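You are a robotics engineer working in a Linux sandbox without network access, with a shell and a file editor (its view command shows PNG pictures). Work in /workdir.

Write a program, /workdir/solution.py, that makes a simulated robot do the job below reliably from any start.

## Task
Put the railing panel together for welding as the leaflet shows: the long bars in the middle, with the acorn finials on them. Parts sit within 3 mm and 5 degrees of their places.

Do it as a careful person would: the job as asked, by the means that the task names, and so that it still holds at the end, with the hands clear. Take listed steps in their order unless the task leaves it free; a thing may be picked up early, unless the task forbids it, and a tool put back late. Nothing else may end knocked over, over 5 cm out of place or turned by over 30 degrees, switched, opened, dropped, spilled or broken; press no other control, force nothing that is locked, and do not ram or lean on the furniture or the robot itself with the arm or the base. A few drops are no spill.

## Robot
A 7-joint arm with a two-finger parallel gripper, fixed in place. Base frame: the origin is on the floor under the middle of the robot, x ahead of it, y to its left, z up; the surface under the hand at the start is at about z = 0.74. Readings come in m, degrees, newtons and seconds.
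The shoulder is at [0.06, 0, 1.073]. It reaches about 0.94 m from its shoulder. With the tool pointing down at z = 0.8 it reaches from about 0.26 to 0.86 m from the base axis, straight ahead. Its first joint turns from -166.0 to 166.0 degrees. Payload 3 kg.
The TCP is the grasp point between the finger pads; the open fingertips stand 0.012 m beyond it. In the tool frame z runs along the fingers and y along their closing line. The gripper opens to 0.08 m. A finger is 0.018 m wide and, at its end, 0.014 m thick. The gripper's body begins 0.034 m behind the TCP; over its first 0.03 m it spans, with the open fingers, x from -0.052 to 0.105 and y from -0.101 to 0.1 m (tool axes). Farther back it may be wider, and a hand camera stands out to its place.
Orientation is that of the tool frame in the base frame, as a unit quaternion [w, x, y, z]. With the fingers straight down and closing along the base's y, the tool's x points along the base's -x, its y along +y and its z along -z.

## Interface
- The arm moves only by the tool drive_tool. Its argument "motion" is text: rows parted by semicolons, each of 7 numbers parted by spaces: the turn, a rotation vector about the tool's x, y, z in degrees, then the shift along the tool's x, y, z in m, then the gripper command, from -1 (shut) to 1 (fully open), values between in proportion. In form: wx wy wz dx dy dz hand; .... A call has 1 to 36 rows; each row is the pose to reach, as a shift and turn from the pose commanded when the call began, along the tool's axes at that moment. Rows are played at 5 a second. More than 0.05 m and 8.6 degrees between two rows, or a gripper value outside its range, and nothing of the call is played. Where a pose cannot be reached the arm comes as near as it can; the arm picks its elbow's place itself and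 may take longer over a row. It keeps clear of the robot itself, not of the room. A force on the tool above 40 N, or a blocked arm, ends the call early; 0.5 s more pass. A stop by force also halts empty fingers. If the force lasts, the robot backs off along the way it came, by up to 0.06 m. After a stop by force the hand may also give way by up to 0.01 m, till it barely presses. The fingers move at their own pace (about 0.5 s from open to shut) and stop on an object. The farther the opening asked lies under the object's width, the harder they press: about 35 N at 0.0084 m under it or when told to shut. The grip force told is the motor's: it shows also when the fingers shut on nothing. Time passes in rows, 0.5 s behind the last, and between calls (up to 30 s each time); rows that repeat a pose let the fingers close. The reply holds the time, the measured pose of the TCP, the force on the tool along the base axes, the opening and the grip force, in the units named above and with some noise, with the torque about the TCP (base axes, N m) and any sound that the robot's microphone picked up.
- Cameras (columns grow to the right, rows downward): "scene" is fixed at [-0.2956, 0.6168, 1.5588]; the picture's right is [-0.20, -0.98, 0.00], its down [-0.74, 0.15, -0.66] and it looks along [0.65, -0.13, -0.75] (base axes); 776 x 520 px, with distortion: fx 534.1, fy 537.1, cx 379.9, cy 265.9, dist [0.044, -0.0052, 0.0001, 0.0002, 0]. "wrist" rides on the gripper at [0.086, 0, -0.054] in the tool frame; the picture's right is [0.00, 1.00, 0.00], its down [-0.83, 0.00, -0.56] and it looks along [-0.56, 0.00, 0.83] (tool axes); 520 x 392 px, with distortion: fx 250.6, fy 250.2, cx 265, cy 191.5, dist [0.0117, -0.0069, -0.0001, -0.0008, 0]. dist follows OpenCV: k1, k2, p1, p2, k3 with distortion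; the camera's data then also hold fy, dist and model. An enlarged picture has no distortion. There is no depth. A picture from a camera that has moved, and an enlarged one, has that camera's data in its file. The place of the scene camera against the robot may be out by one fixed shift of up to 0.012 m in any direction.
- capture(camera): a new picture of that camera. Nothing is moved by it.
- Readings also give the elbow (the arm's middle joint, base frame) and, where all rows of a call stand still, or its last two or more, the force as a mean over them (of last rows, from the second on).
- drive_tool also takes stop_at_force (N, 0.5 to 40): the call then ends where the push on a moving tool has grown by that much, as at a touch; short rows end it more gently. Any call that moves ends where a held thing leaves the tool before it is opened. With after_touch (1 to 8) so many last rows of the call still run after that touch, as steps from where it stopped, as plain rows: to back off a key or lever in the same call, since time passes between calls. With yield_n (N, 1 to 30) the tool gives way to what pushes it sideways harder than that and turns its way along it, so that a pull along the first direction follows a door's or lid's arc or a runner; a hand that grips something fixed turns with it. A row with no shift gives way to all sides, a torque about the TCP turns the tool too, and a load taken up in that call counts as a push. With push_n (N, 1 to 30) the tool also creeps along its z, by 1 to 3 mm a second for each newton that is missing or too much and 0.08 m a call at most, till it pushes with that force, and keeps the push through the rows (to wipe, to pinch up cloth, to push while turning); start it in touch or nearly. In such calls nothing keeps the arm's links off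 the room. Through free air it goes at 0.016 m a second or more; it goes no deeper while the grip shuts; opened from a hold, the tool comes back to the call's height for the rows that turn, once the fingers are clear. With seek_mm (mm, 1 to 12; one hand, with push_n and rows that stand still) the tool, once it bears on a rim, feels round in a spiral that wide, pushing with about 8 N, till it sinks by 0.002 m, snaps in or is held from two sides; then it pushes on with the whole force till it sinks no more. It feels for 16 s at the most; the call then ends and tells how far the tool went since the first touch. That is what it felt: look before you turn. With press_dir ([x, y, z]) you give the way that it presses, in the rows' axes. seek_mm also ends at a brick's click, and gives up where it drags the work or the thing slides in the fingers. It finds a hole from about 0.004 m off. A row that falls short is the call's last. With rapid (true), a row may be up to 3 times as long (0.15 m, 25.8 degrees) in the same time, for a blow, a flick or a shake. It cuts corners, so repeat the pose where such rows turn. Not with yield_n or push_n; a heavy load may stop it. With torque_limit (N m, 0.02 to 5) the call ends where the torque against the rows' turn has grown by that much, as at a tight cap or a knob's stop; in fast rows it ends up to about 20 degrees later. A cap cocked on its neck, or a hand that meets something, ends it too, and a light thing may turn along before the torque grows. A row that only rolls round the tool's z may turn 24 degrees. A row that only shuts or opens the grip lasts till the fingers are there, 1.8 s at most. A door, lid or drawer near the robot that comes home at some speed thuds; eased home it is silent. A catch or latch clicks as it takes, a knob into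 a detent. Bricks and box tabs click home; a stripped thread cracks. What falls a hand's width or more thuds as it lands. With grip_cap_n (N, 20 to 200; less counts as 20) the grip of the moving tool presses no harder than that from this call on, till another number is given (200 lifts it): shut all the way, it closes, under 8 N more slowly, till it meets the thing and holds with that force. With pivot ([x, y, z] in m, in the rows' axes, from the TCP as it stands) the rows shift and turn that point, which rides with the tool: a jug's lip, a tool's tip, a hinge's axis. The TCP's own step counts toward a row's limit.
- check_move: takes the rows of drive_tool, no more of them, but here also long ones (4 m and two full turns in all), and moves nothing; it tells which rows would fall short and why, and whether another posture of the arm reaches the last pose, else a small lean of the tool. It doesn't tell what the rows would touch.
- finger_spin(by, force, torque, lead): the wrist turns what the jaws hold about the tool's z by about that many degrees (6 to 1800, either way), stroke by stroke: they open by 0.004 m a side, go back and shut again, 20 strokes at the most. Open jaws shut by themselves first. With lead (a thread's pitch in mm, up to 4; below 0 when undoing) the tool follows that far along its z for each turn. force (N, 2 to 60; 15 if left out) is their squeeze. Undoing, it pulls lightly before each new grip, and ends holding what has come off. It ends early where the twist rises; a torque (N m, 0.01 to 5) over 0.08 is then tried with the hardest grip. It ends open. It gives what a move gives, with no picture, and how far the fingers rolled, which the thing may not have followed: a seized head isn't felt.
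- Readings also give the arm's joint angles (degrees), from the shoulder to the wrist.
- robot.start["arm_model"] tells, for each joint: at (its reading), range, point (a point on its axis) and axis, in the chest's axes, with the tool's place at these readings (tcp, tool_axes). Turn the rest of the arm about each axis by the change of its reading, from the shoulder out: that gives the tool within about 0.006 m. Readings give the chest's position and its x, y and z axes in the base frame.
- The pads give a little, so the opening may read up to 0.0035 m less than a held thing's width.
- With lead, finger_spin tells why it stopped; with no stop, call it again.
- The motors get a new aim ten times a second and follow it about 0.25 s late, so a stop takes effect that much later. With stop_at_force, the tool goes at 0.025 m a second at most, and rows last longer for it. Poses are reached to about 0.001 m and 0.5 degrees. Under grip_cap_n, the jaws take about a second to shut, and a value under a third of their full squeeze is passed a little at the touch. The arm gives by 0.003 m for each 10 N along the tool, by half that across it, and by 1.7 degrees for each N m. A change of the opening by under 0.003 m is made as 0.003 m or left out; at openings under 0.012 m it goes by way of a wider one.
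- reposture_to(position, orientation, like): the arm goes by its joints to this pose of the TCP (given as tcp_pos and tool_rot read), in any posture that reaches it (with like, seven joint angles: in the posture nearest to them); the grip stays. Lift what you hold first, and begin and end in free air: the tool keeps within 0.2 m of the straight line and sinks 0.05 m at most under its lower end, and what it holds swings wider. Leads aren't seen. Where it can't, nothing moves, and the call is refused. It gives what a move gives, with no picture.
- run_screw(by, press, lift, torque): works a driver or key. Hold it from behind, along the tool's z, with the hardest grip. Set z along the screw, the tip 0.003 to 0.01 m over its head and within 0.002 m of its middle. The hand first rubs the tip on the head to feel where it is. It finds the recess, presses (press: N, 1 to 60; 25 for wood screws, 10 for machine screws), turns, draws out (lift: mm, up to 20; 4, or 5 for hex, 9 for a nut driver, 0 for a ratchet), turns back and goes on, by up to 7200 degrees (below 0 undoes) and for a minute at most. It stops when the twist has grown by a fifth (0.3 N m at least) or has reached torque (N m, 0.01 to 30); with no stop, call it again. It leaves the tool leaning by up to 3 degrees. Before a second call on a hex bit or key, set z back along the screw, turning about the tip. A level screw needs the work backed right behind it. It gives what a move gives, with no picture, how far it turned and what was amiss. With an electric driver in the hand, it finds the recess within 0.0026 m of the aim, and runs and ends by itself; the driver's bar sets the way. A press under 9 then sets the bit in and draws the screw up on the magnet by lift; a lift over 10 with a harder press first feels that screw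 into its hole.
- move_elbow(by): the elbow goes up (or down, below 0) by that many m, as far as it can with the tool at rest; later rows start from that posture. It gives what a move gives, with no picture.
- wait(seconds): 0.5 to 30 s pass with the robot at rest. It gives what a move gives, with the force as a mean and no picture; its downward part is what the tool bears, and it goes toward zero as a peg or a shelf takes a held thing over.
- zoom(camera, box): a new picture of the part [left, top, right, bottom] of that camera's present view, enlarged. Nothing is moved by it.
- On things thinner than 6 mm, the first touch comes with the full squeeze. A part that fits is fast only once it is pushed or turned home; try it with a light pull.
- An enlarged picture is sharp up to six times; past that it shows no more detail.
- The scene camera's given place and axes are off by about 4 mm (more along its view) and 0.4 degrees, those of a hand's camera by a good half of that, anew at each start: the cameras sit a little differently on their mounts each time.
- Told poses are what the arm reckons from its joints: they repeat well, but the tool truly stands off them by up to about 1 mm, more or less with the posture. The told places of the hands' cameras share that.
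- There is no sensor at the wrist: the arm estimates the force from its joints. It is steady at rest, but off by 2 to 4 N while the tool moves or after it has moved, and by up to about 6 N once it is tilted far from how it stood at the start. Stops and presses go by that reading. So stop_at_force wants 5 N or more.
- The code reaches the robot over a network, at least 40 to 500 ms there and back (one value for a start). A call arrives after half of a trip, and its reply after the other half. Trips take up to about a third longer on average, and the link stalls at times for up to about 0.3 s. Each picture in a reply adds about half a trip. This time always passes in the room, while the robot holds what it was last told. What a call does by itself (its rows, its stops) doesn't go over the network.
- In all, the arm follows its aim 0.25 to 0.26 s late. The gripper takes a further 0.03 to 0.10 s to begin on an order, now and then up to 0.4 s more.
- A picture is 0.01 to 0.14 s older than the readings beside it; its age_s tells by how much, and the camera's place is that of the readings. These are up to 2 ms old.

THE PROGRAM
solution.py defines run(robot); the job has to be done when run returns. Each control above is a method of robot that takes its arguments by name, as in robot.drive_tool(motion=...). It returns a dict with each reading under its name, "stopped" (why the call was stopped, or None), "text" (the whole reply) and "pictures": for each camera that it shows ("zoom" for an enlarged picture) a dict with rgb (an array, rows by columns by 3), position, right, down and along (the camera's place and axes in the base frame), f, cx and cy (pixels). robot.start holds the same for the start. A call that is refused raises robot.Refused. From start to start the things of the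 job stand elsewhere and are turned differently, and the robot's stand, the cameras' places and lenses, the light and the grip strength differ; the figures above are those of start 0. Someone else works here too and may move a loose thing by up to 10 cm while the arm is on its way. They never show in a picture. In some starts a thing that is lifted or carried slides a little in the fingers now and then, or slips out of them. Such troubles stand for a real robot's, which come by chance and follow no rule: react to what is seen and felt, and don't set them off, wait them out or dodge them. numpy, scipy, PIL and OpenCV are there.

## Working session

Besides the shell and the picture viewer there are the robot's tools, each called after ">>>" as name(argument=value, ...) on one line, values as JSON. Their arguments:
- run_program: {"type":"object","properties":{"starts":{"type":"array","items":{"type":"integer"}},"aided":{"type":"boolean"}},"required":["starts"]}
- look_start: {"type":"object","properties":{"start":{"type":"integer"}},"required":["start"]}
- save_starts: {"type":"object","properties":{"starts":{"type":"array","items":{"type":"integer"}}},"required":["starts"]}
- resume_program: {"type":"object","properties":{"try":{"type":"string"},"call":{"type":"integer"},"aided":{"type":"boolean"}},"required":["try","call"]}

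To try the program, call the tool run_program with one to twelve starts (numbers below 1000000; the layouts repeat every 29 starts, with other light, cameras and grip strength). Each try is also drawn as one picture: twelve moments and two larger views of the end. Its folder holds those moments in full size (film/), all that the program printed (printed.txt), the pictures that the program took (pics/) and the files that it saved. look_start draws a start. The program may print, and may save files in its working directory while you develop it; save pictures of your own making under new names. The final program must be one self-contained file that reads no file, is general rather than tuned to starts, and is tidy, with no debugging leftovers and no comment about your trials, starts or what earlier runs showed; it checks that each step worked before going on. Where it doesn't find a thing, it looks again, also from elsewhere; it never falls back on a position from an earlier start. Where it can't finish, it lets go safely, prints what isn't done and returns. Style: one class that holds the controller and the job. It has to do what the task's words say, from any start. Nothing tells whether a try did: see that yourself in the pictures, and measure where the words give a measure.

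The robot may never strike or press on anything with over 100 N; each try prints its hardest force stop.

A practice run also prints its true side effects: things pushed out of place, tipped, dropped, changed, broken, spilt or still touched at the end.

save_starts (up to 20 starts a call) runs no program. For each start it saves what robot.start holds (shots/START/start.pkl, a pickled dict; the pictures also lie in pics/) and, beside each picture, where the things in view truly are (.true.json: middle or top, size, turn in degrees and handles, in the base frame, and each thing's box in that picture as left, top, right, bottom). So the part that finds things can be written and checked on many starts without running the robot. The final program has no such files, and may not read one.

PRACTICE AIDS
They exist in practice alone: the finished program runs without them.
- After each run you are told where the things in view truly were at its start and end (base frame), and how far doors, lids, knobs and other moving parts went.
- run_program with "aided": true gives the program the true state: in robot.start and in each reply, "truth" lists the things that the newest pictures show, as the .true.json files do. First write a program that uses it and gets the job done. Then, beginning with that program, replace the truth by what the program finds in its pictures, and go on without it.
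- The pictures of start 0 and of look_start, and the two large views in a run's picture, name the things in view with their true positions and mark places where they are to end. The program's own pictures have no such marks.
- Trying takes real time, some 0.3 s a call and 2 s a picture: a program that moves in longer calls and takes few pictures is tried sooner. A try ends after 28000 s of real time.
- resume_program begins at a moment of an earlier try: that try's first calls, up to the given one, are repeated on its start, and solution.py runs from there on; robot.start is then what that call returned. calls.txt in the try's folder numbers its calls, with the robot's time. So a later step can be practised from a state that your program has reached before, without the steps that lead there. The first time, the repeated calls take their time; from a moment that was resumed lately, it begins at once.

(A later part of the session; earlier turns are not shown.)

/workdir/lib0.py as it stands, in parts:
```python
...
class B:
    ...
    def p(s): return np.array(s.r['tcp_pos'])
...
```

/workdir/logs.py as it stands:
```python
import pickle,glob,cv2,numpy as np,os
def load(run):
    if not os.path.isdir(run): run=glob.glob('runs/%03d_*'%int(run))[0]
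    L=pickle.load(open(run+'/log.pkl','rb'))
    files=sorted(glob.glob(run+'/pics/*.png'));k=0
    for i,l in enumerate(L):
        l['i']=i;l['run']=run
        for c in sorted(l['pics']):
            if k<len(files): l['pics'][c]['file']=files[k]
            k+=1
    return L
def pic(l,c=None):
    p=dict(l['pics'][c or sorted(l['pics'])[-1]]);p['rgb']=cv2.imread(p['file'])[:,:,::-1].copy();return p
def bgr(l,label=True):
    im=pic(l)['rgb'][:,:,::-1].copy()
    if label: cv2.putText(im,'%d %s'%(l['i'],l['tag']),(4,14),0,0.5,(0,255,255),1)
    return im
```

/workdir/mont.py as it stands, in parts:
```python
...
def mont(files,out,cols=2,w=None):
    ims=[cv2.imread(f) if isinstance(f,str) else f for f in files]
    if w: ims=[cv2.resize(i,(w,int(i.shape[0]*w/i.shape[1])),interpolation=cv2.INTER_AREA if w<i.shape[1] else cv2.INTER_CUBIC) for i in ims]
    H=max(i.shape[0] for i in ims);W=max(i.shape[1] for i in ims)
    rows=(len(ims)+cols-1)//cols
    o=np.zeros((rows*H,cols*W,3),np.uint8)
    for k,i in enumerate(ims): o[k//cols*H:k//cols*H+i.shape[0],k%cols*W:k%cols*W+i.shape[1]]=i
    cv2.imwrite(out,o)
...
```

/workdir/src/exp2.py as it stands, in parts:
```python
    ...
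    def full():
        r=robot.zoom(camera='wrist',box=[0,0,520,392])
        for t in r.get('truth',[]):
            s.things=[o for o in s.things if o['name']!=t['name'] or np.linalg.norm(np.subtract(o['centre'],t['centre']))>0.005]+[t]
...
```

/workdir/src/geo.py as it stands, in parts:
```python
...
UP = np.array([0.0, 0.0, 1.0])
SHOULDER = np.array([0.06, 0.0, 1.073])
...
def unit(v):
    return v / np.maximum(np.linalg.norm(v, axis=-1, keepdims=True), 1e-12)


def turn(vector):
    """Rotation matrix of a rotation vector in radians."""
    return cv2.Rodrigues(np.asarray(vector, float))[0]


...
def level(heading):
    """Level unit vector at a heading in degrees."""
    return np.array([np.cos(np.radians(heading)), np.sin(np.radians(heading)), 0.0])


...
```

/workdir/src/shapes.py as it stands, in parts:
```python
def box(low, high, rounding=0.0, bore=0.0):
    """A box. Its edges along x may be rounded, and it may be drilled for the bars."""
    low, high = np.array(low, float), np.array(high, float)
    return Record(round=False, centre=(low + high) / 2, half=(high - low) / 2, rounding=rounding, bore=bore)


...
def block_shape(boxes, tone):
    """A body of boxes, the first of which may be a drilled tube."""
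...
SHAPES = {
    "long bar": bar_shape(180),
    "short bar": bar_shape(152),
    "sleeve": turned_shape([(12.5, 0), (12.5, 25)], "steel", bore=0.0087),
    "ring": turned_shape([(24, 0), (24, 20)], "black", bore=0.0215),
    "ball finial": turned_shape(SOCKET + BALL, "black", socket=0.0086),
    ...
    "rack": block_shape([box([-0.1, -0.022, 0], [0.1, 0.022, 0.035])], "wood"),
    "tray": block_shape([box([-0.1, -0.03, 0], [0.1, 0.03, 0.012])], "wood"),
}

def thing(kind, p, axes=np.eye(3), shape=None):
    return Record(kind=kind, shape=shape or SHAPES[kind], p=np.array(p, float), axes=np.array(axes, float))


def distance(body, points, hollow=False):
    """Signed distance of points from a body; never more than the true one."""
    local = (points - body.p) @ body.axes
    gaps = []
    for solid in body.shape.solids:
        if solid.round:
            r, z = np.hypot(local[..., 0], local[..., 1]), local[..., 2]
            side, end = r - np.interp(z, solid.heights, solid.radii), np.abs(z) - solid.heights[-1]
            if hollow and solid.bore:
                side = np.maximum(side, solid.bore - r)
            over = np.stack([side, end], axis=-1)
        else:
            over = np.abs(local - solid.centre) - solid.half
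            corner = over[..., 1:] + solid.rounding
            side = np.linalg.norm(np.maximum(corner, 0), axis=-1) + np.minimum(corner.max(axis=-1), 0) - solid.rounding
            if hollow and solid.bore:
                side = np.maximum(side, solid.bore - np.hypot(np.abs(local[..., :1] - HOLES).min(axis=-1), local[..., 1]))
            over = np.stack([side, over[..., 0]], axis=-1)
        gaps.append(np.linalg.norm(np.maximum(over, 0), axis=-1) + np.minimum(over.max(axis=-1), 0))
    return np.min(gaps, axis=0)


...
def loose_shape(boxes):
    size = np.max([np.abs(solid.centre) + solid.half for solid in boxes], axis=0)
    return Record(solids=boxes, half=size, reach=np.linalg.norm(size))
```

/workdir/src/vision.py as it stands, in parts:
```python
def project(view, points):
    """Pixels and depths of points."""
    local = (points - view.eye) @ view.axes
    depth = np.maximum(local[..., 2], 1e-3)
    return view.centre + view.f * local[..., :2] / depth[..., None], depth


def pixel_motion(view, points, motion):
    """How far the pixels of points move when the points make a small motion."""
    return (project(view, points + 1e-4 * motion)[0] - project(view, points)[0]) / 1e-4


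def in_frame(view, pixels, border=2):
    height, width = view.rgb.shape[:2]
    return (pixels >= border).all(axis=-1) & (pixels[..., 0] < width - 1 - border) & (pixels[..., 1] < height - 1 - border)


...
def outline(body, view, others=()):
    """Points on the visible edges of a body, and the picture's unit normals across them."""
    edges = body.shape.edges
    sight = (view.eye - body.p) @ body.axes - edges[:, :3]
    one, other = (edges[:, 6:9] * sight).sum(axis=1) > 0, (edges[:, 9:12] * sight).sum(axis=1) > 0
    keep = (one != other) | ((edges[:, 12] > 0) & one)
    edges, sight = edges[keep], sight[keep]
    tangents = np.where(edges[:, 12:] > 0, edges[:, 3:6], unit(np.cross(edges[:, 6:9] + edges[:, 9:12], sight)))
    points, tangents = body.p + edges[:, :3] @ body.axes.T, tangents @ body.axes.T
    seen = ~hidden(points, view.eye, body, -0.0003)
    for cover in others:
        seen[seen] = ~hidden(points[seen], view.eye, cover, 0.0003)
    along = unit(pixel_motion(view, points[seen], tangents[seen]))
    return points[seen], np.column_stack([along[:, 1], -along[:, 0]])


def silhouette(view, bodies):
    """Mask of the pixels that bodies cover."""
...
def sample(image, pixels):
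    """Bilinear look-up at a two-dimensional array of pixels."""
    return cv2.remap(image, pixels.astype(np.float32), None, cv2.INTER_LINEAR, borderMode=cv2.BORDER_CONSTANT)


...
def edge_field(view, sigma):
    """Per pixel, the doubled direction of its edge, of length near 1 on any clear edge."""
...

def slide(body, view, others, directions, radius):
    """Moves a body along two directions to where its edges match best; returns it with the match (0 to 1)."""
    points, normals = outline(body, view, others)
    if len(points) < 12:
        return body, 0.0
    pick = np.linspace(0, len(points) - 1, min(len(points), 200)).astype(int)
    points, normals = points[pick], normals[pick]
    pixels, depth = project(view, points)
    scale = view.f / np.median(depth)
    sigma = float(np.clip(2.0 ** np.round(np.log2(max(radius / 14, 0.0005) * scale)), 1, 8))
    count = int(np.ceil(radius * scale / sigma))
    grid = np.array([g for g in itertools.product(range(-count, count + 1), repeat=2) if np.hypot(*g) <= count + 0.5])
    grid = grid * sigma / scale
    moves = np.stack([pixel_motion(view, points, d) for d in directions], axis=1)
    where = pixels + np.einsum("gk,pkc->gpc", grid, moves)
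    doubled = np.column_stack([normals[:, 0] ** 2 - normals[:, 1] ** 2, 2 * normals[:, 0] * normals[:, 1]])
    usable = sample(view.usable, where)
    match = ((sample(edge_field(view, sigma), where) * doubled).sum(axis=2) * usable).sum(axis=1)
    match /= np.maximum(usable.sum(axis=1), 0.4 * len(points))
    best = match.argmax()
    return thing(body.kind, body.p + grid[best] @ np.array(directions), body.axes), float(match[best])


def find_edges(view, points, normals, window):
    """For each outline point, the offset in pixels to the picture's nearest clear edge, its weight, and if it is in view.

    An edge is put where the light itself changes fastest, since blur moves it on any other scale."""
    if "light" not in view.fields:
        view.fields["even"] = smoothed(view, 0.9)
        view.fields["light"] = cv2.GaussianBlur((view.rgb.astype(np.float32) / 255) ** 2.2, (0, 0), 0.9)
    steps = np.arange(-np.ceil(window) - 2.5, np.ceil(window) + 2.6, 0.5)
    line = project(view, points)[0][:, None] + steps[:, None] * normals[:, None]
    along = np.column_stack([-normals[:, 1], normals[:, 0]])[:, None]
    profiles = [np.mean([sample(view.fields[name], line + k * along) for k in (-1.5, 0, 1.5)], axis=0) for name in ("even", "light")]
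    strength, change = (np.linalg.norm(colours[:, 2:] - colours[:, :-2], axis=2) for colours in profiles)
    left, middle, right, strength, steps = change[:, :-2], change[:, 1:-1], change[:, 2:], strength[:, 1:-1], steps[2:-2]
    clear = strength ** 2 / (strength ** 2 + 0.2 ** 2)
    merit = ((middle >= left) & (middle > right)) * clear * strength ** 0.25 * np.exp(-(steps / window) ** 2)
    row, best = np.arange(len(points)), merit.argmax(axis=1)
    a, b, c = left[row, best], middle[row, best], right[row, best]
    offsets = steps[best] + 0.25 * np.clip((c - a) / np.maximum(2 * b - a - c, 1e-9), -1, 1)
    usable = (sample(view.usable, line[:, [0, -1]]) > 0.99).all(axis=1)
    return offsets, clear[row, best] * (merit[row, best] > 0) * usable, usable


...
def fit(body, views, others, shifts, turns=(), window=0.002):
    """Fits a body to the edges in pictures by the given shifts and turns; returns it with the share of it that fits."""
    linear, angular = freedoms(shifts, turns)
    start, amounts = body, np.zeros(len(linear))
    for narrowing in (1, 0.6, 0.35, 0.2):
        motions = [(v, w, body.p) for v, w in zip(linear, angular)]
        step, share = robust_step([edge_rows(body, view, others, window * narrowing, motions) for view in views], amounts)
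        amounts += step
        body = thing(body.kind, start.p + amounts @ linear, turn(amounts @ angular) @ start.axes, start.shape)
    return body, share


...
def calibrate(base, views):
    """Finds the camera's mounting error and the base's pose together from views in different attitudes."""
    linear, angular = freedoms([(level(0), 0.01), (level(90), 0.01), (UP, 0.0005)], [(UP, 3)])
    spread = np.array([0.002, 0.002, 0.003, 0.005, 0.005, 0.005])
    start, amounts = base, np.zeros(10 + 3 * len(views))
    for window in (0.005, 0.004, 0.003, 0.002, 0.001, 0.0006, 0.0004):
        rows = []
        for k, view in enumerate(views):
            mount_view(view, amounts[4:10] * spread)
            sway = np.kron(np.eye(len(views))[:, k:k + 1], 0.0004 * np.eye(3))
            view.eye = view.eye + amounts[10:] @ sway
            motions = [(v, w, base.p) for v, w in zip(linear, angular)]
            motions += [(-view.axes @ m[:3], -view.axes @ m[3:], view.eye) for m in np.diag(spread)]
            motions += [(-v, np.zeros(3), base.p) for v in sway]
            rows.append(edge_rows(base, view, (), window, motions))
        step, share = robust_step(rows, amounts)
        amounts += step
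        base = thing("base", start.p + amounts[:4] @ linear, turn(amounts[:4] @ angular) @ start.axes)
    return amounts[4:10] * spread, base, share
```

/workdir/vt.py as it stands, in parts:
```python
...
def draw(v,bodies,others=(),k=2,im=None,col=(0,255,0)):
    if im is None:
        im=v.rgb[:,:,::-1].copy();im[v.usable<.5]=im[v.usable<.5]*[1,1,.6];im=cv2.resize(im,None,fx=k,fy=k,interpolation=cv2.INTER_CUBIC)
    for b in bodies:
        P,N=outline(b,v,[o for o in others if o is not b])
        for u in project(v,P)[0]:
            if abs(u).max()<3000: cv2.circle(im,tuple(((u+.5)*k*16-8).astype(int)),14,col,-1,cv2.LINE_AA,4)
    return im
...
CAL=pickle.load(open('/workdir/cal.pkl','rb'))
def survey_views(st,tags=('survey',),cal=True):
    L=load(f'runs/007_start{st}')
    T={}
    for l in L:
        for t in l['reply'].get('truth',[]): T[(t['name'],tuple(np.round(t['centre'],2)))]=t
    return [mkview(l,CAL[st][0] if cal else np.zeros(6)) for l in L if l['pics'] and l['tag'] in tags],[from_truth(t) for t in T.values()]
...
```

View /workdir/v/a.png

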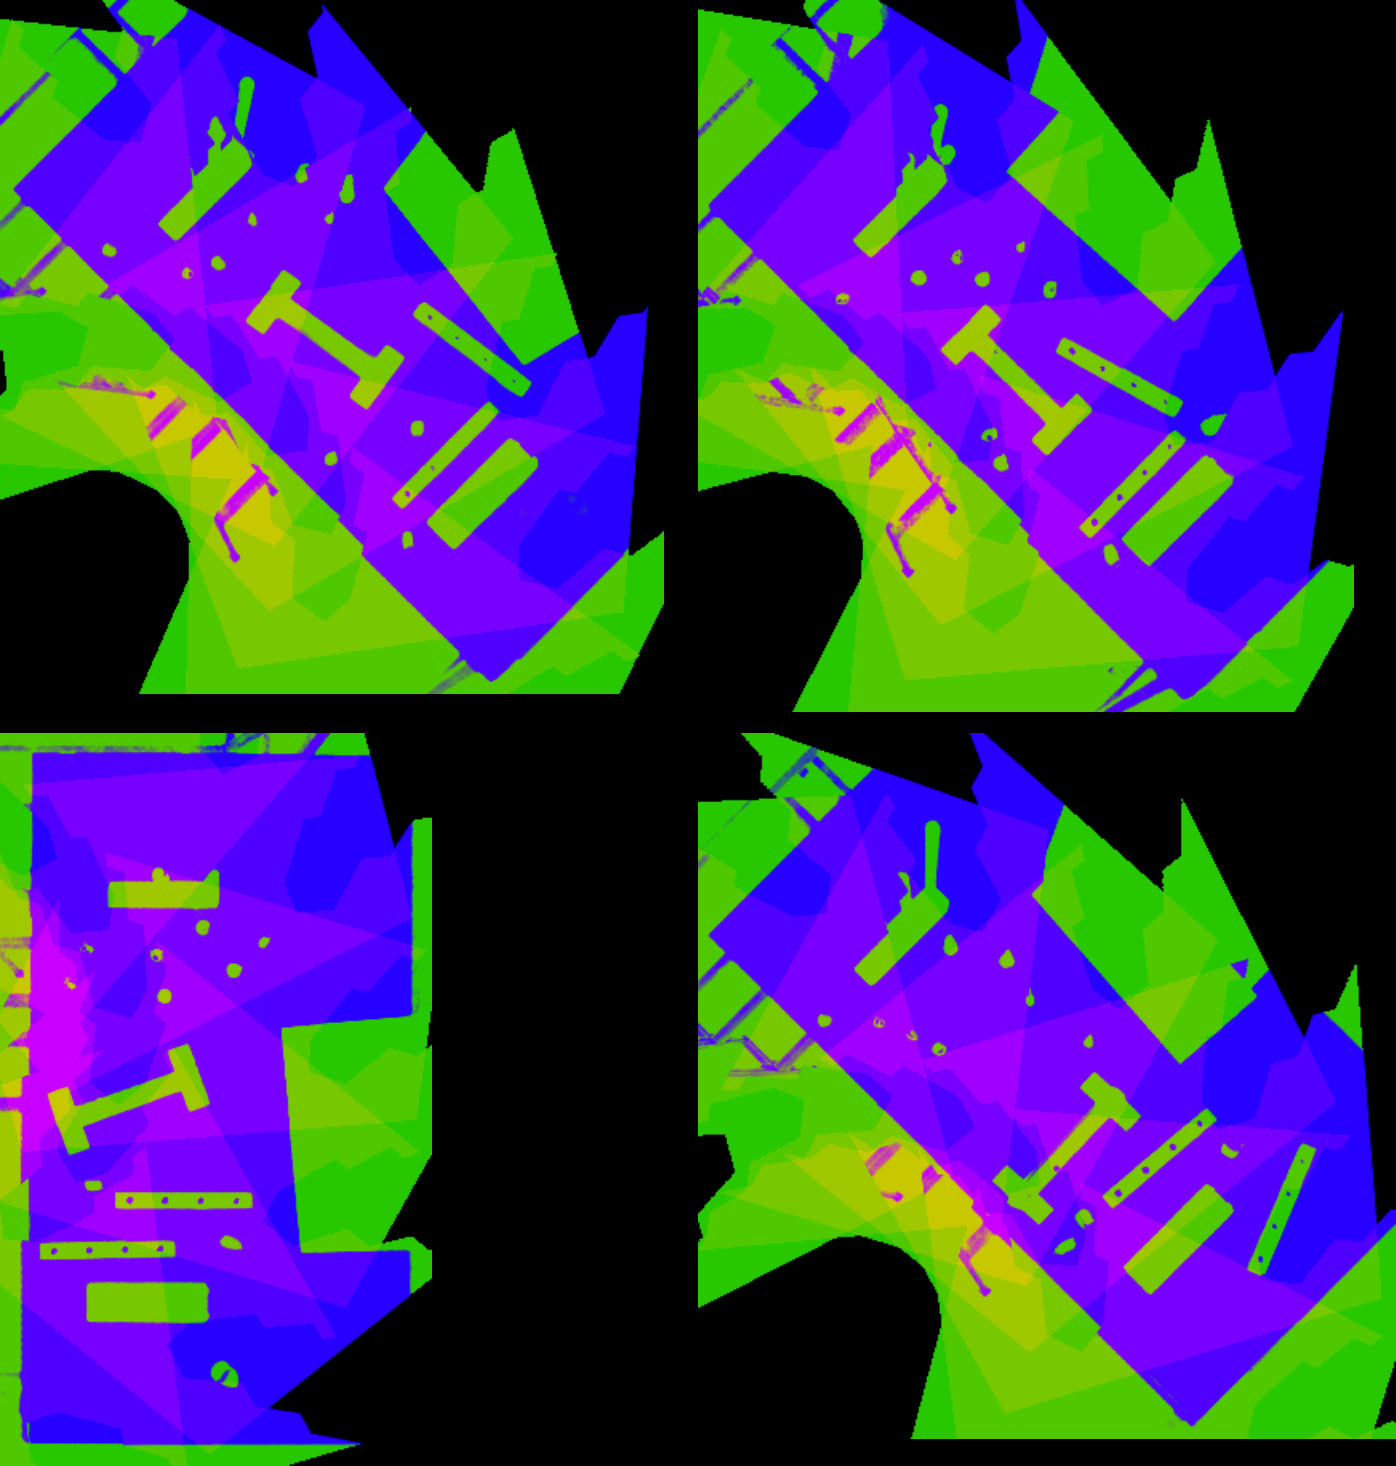

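```bash
cd /workdir && python - <<'E'
s=open('/workdir/src/vision.py').read()
i=s.index('def slide(');j=s.index('def find_edges')
s=s[:i]+'''def slide(body, views, others, directions, radius):
    """Moves a body along two directions to where its edges match best; returns it with the match (0 to 1)."""
    sights = [(view, *outline(body, view, others)) for view in views]
    sights = [(view, points, normals) for view, points, normals in sights if len(points) >= 12]
    if not sights:
        return body, 0.0
    scales = [view.f / np.median(project(view, points)[1]) for view, points, _ in sights]
    step = max(radius / 12, 0.0005, 1 / max(scales))
    count = int(np.ceil(radius / step))
    grid = step * np.array([g for g in itertools.product(range(-count, count + 1), repeat=2) if np.hypot(*g) <= count + 0.5])
    match, seen = 0.0, 0.0
    for (view, points, normals), scale in zip(sights, scales):
        pick = np.linspace(0, len(points) - 1, min(len(points), 150)).astype(int)
        points, (nx, ny) = points[pick], normals[pick].T
        moves = np.stack([pixel_motion(view, points, d) for d in directions])
        where = project(view, points)[0] + np.tensordot(grid, moves, 1)
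        field = sample(edge_field(view, float(np.clip(2.0 ** np.round(np.log2(step * scale)), 1, 8))), where)
        usable = sample(view.usable, where)
        match = match + ((field[..., 0] * (nx * nx - ny * ny) + field[..., 1] * 2 * nx * ny) * usable).sum(axis=1)
        seen = seen + usable.sum(axis=1)
    match = match / np.maximum(seen, 60)
    best = match.argmax()
    return moved(body, body.p + grid[best] @ np.array(directions)), float(match[best])


'''+s[j:]
s=s.replace('body = thing(body.kind, start.p + amounts @ linear, turn(amounts @ angular) @ start.axes, start.shape)','body = moved(start, start.p + amounts @ linear, turn(amounts @ angular) @ start.axes)')
s=s.replace('base = thing("base", start.p + amounts[:4] @ linear, turn(amounts[:4] @ angular) @ start.axes)','base = moved(start, start.p + amounts[:4] @ linear, turn(amounts[:4] @ angular) @ start.axes)')
s=s.replace('''    edges, sight = edges[keep], sight[keep]
''','''    keep &= in_frame(view, project(view, body.p + edges[:, :3] @ body.axes.T)[0], -40)
    edges, sight = edges[keep], sight[keep]
''')
open('/workdir/src/vision.py','w').write(s)
s=open('/workdir/src/shapes.py').read()
s=s.replace('''def distance(body''','''def moved(body, p, axes=None):
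    return thing(body.kind, p, body.axes if axes is None else axes, body.shape)


def distance(body''')
s=s.replace('''    "tray": block_shape([box([-0.1, -0.03, 0], [0.1, 0.03, 0.012])], "wood"),
''','''    "tray": block_shape([box([-0.11, -0.032, 0], [0.11, 0.032, 0.014])], "wood"),
    "leaflet": block_shape([box([-0.21, 0, 0], [0.21, 0.003, 0.297])], "paper"),
''')
open('/workdir/src/shapes.py','w').write(s)
E
cat > src/detect.py <<'E'


CELL, CELLS = 0.003, 800
CORNER = SHOULDER[:2] - CELL * CELLS / 2
FLAT = [level(0), level(90)]


def blueness(view):
    if "blue" not in view.fields:
        rgb = cv2.GaussianBlur(view.rgb.astype(np.float32), (0, 0), 0.8) + 4
        view.fields["blue"] = np.log(rgb[..., 2] / rgb[..., 0])
    return view.fields["blue"]


def covered(view, table):
    """From 0 where the picture shows the bare blue table to 1 where it shows something else."""
    return np.clip((table.blue - 0.12 - blueness(view)) / 0.12, 0, 1)


def warm(view, table):
    """Where the picture shows wood or brass."""
    return blueness(view) < table.blue - 0.85


def from_above(view, image, z):
    """A picture as it falls on the level plane at a height, on the plan's grid."""
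    lens = np.array([[view.f, 0, view.centre[0]], [0, view.f, view.centre[1]], [0, 0, 1]])
    plane = view.axes.T @ np.column_stack([CELL * level(0), CELL * level(90), np.append(CORNER, z) - view.eye])
    flat = cv2.warpPerspective(image.astype(np.float32), lens @ plane, (CELLS, CELLS), flags=cv2.WARP_INVERSE_MAP | cv2.INTER_LINEAR)
    steps = np.arange(CELLS, dtype=np.float32)
    return flat * (plane[2, 0] * steps + plane[2, 1] * steps[:, None] + plane[2, 2] > 0.05)


def cell_place(index, z):
    """The place of a cell of the plan, given by its flat index."""
    return np.append(CORNER + CELL * np.array(divmod(index, CELLS))[::-1], z)


def find_table(views, z):
    """The table's colour, and for each cell of the plan how far inside the table's edge it lies."""
    values = np.concatenate([blueness(view)[::4, ::4].ravel() for view in views])
    table = Record(z=z, blue=float(np.median(values[values > 0.33])))
    votes = sum(from_above(view, (0.5 - covered(view, table)) * view.usable, z) for view in views)
    labels = ndimage.label(cv2.morphologyEx((votes > 0.2).astype(np.uint8), cv2.MORPH_OPEN, np.ones((13, 13))))[0]
    sizes = np.bincount(labels.ravel())
    sizes[0] = 0
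    hull = cv2.convexHull(cv2.findNonZero((sizes[labels] > 0.25 * sizes.max()).astype(np.uint8)))
    table.inset = CELL * cv2.distanceTransform(cv2.fillConvexPoly(np.zeros((CELLS, CELLS), np.uint8), hull, 1), cv2.DIST_L2, 5)
    return table


def table_inset(table, points):
    """How far inside the table's edge points lie."""
    cells = np.clip(np.round((points[..., :2] - CORNER) / CELL).astype(int), 0, CELLS - 1)
    return table.inset[cells[..., 1], cells[..., 0]]


def telling(view, table, known):
    """The pixels that would show the bare table if there were nothing on it but the known things."""
    if "table" not in view.fields:
        rows, columns = np.indices(view.usable.shape)
        rays = np.dstack([columns - view.centre[0], rows - view.centre[1], np.full(rows.shape, view.f)]) @ view.axes.T
        ground = view.eye + rays * ((table.z - view.eye[2]) / np.minimum(rays[..., 2:], -1e-3))
        view.fields["table"] = view.usable * (table_inset(table, ground) > 0.008)
    spread = 2 * int(1 + 0.002 * view.f / (view.eye[2] - table.z)) + 1
    return view.fields["table"] * (1 - cv2.dilate(silhouette(view, known).astype(np.uint8), np.ones((spread, spread))))


def plan(views, table, known, images, z):
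    """What the pictures' images agree on at a height: up to 0.5 where they are all set, -0.5 where clear, 0 where unseen."""
    total, count = 0.0, 0.0
    for view, image in zip(views, images):
        weight = telling(view, table, known) * (3 - 2 * image)
        total, count = total + from_above(view, (image - 0.5) * weight, z), count + from_above(view, weight, z)
    return total / np.maximum(count, 1) * (table.inset > 0)


def match_footprint(field, body):
    """Where a body's footprint, turned any way about the vertical, best matches a plan; and how well (up to 1)."""
    count = int((body.shape.reach + 0.025) / CELL)
    rows, columns = CELL * np.mgrid[-count:count + 1, -count:count + 1]
    gap = np.min([distance(body, np.dstack([body.p[0] + columns, body.p[1] + rows, np.full(rows.shape, body.p[2] + z)]))
                  for z in (0.003, 0.02)], axis=0)
    inside, around = gap < 0, (gap > 0.006) & (gap < 0.02)
    kernel = (inside / inside.sum() - around / around.sum()).astype(np.float32)
    left, top, width, height = cv2.boundingRect((field != 0).astype(np.uint8))
    best = (0.0, 0, 0)
    for heading in np.arange(0, 180, 3.0) if width else ():
        turned = cv2.warpAffine(kernel, cv2.getRotationMatrix2D((count, count), -heading, 1), kernel.shape)
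        _, score, _, (column, row) = cv2.minMaxLoc(cv2.filter2D(field[top:top + height, left:left + width], -1, turned, borderType=cv2.BORDER_CONSTANT))
        best = max(best, (score, (top + row) * CELLS + left + column, heading))
    return moved(body, cell_place(best[1], body.p[2]), turn(UP * np.radians(best[2])) @ body.axes), best[0]


def best_views(views, p, count=3):
    """The views that show a place most nearly from above."""
    showing = [view for view in views if sample(view.usable, project(view, p)[0][None, None])[0, 0] > 0.5]
    return sorted(showing, key=lambda view: unit(p - view.eye)[2])[:count]


def settle(body, views, others, window):
    """Fits a body that rests on a level face."""
    turns = [] if body.shape.solids[0].round and abs(body.axes[2, 2]) > 0.99 else [(UP, 10)]
    return fit(body, views, others, [(d, 0.01) for d in FLAT] + [(UP, 0.0007)], turns, window)


def lying(kind, z):
    """A round part as it lies on its side on a face at a height."""
    solid = SHAPES[kind].solids[0]
    heights = [(np.max(solid.radii * np.cos(t) - solid.heights * np.sin(t)), t) for t in np.radians(np.arange(-6, 6.1, 0.5))]
    height, tilt = min(heights)
    return thing(kind, UP * (z + height), turn([0, np.pi / 2 - tilt, 0]))


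def standing(kind, z):
    return thing(kind, UP * (z + SHAPES[kind].half[2]))
E
cat > t4.py <<'E'
exec(open('vt.py').read())
out={}
for st in CAL:
    V,T=survey_views(st,('survey','rack'));t0=time.time()
    table=find_table(V,.74);known=[]
    W=[warm(v,table).astype(np.float32) for v in V];C=[covered(v,table) for v in V];S=[c*(1-w) for c,w in zip(C,W)]
    sheet=thing('sheet',UP*.74,shape=loose_shape([box([-.21,-.06,0],[.21,.06,.1])]))
    for body,im,z in ((sheet,C,.742),(thing('base',UP*.74),S,.75),(thing('tray',UP*.74),W,.748),(thing('rack',UP*.74),W,.76),(standing('rail',.74),S,.75),(standing('rail',.74),S,.75),(lying('long bar',.74),S,.748)):
        b,sc=match_footprint(plan(V,table,known,im,z),body)
        if b.kind=='sheet':
            a=b.axes if b.axes[:,1]@b.p>0 else b.axes@turn(UP*np.pi)
            b=thing('leaflet',b.p-a[:,1]*.06,a@turn([-np.radians(30),0,0]))
            b,sh=fit(b,V,known,[(d,.02) for d in FLAT],[(UP,5),(b.axes[:,0],10)],.015)
            b,sh=fit(b,V,known,[(d,.02) for d in FLAT],[(UP,5),(b.axes[:,0],10)],.005)
            print('  lean',np.degrees(np.arccos(b.axes[2,2])).round(1),end='')
        else:
            b,sh=settle(b,best_views(V,b.p),known,.01)
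        d=[np.linalg.norm(t.p-b.p)*1e3 for t in T if t.kind==b.kind]
        print(' |',b.kind,round(sc,2),round(sh,2),round(min(d),1) if d else '',end='');known.append(b)
    print(' t',round(time.time()-t0,1));out[st]=known
    if st==10: mont([draw(V[k],known[:-1],known[:-1]) for k in(2,3,5,7)],'v/a.png',2)
pickle.dump(out,open('fix.pkl','wb'))
E
python t4.py
```

```text
  lean 24.9 | leaflet 0.53 0.87  | base 0.94 0.83 0.1 | tray 0.98 0.58  | rack 0.69 0.72  | rail 0.96 0.8 0.7 | rail 0.94 0.8 0.7 | long bar 0.32 0.53 744.3 t 4.8
  lean 26.9 | leaflet 0.55 0.91  | base 0.92 0.82 0.7 | tray 0.99 0.73  | rack 0.68 0.64  | rail 0.98 0.75 1.4 | rail 0.96 0.78 1.3 | long bar 0.36 0.4 590.9 t 4.3
  lean 26.8 | leaflet 0.61 0.96  | base 0.95 0.89 1.2 | tray 0.99 0.72  | rack 0.68 0.79  | rail 0.95 0.84 1.2 | rail 0.93 0.84 1.3 | long bar 0.39 0.29 685.3 t 4.5
  lean 27.3 | leaflet 0.58 0.89  | base 0.95 0.91 2.3 | tray 0.98 0.63  | rack 0.69 0.71  | rail 0.99 0.79 1.5 | rail 0.96 0.78 1.9 | long bar 0.58 0.51 556.7 t 4.3
  lean 27.0 | leaflet 0.49 0.69  | base 0.61 0.85 0.6 | tray 0.55 0.45  | rack 0.34 0.37  | rail 0.6 0.37 16.8 | rail 0.5 0.34 538.6 | long bar 0.49 0.44 613.2 t 4.2
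  lean 26.5 | leaflet 0.57 0.89  | base 0.92 0.86 1.9 | tray 0.99 0.32  | rack 0.67 0.8  | rail 0.96 0.79 1.1 | rail 0.95 0.86 1.7 | long bar 0.36 0.33 95.2 t 3.8
  lean 27.1 | leaflet 0.54 0.9  | base 0.9 0.88 1.2 | tray 0.99 0.67  | rack 0.69 0.79  | rail 0.96 0.82 1.1 | rail 0.93 0.79 1.6 | long bar 0.57 0.48 586.1 t 4.0
  lean 27.8 | leaflet 0.49 0.65  | base 0.92 0.92 1.1 | tray 0.99 0.73  | rack 0.66 0.87  | rail 0.95 0.85 1.2 | rail 0.95 0.87 1.3 | long bar 0.7 0.6 289.1 t 5.3
```

View /workdir/v/a.png

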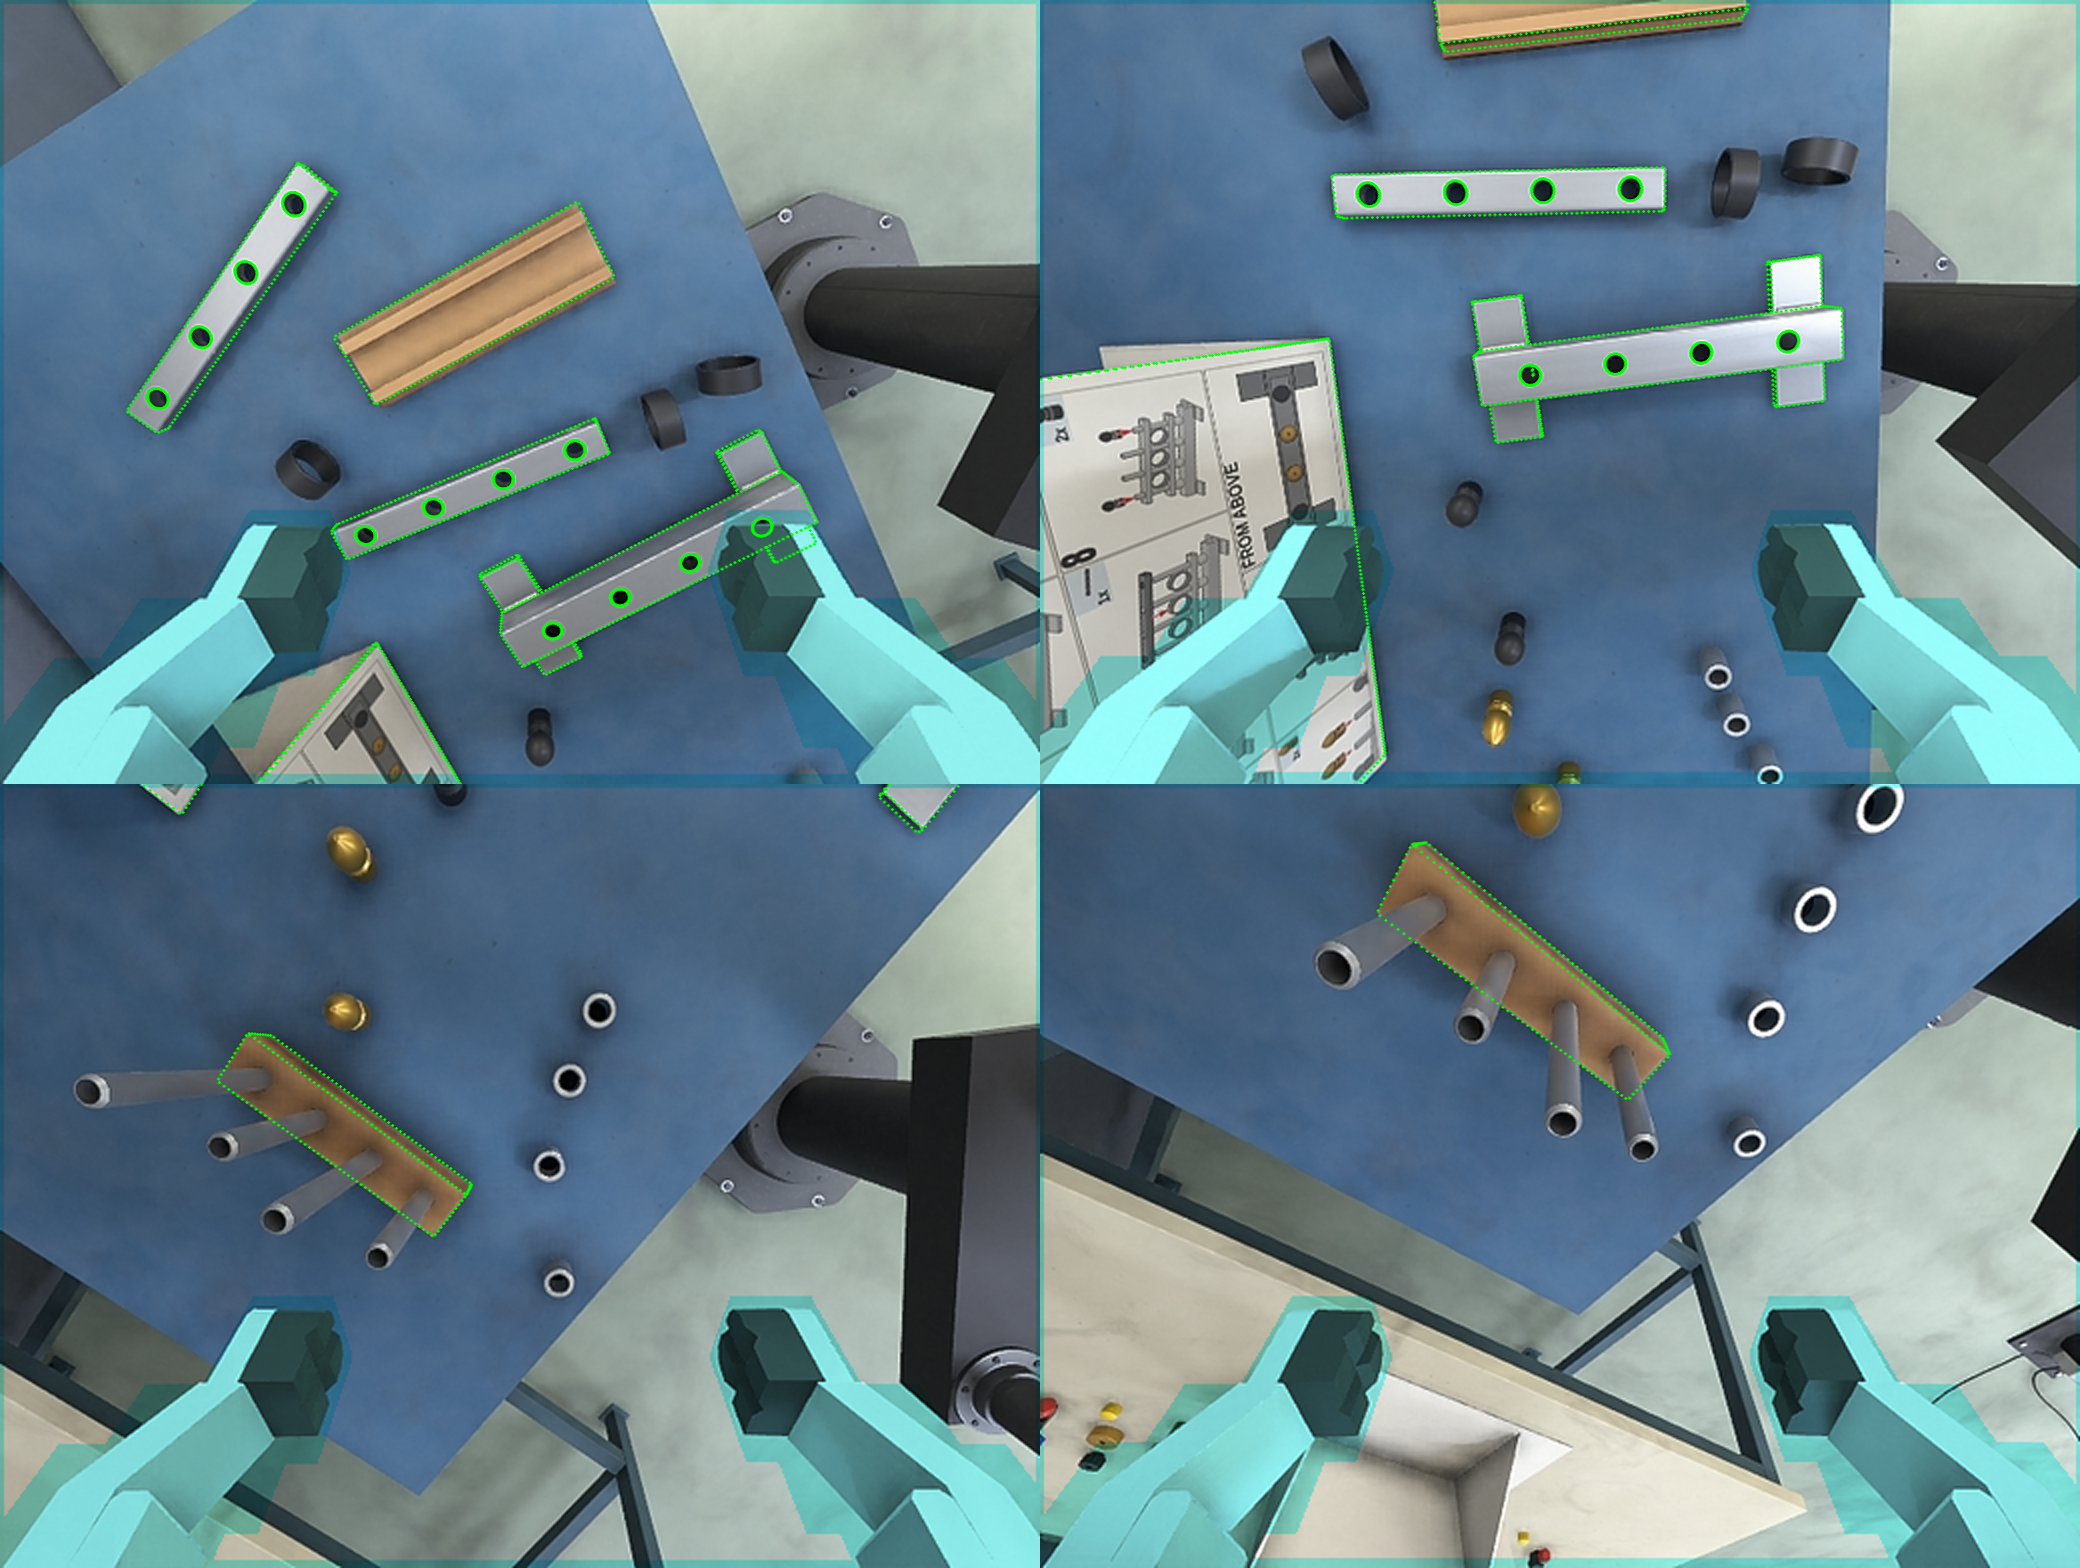

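```bash
cd /workdir && cat > t5.py <<'E'
exec(open('vt.py').read())
F=pickle.load(open('fix.pkl','rb'))
ims=[]
for st in (7,13):
    V,T=survey_views(st,('survey','rack'));table=find_table(V,.74);print(table.blue)
    p=plan(V,table,[] if st==7 else F[st][:-1],[covered(v,table) for v in V],.75)
    l,t,w,h=cv2.boundingRect((table.inset>0).astype(np.uint8))
    ims.append(cv2.cvtColor(((p+.5)*255).astype(np.uint8)[t:t+h,l:l+w][::-1],cv2.COLOR_GRAY2BGR))
    if st==7: ims+=[v.rgb[:,:,::-1] for v in V[1:4]]+[cv2.cvtColor((covered(V[2],table)*255).astype(np.uint8),cv2.COLOR_GRAY2BGR)]
mont(ims,'v/a.png',3)
from scipy.optimize import minimize
for kind,k,d0 in (('tray',2,[.11,.032,.016]),('rack',3,[.099,.022,.032])):
  for st in (3,10,13):
    V,T=survey_views(st,('survey','rack'));b=F[st][k];bars=[t for t in T if 'bar' in t.kind];vs=best_views(V,b.p,4);d=np.array(d0)
    for it in range(3):
      b=settle(thing(kind,b.p,b.axes,block_shape([box([-d[0],-d[1],0],d)],'wood')),vs,bars,.003)[0]
      for a in range(3):
        xs=np.arange(-.004,.0041,.0005);sc=[]
        for x in xs:
            e=d+np.eye(3)[a]*x;sc.append(slide(thing(kind,b.p,b.axes,block_shape([box([-e[0],-e[1],0],e)],'wood')),vs,bars,FLAT,.0005)[1])
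        d[a]+=xs[np.argmax(sc)]
    print(kind,st,d*1e3,max(sc),[((t.p-b.p)@b.axes*1e3)[:2].round(1).tolist() for t in bars] if k==3 else '')
E
python t5.py
```

```text
0.5194920897483826
0.4605044722557068
tray 3 [110.   31.5  10.5] 0.8256824915353602 
tray 10 [110.   28.5  13. ] 0.8329784986695404 
tray 13 [109.   31.   11.5] 0.8371944461339771 
rack 3 [101.  24.  28.] 0.8287658927438034 [[-76.5, -1.7], [73.4, -0.9], [-26.3, -2.1], [23.9, -1.1]]
rack 10 [100.   23.   30.5] 0.8843343968079369 [[-75.2, -0.9], [74.8, -1.2], [-25.7, -1.0], [23.8, -1.1]]
rack 13 [100.5  22.5  31. ] 0.8976346444416281 [[73.6, -0.5], [-76.3, -0.6], [24.1, -0.5], [-25.4, -0.6]]
```

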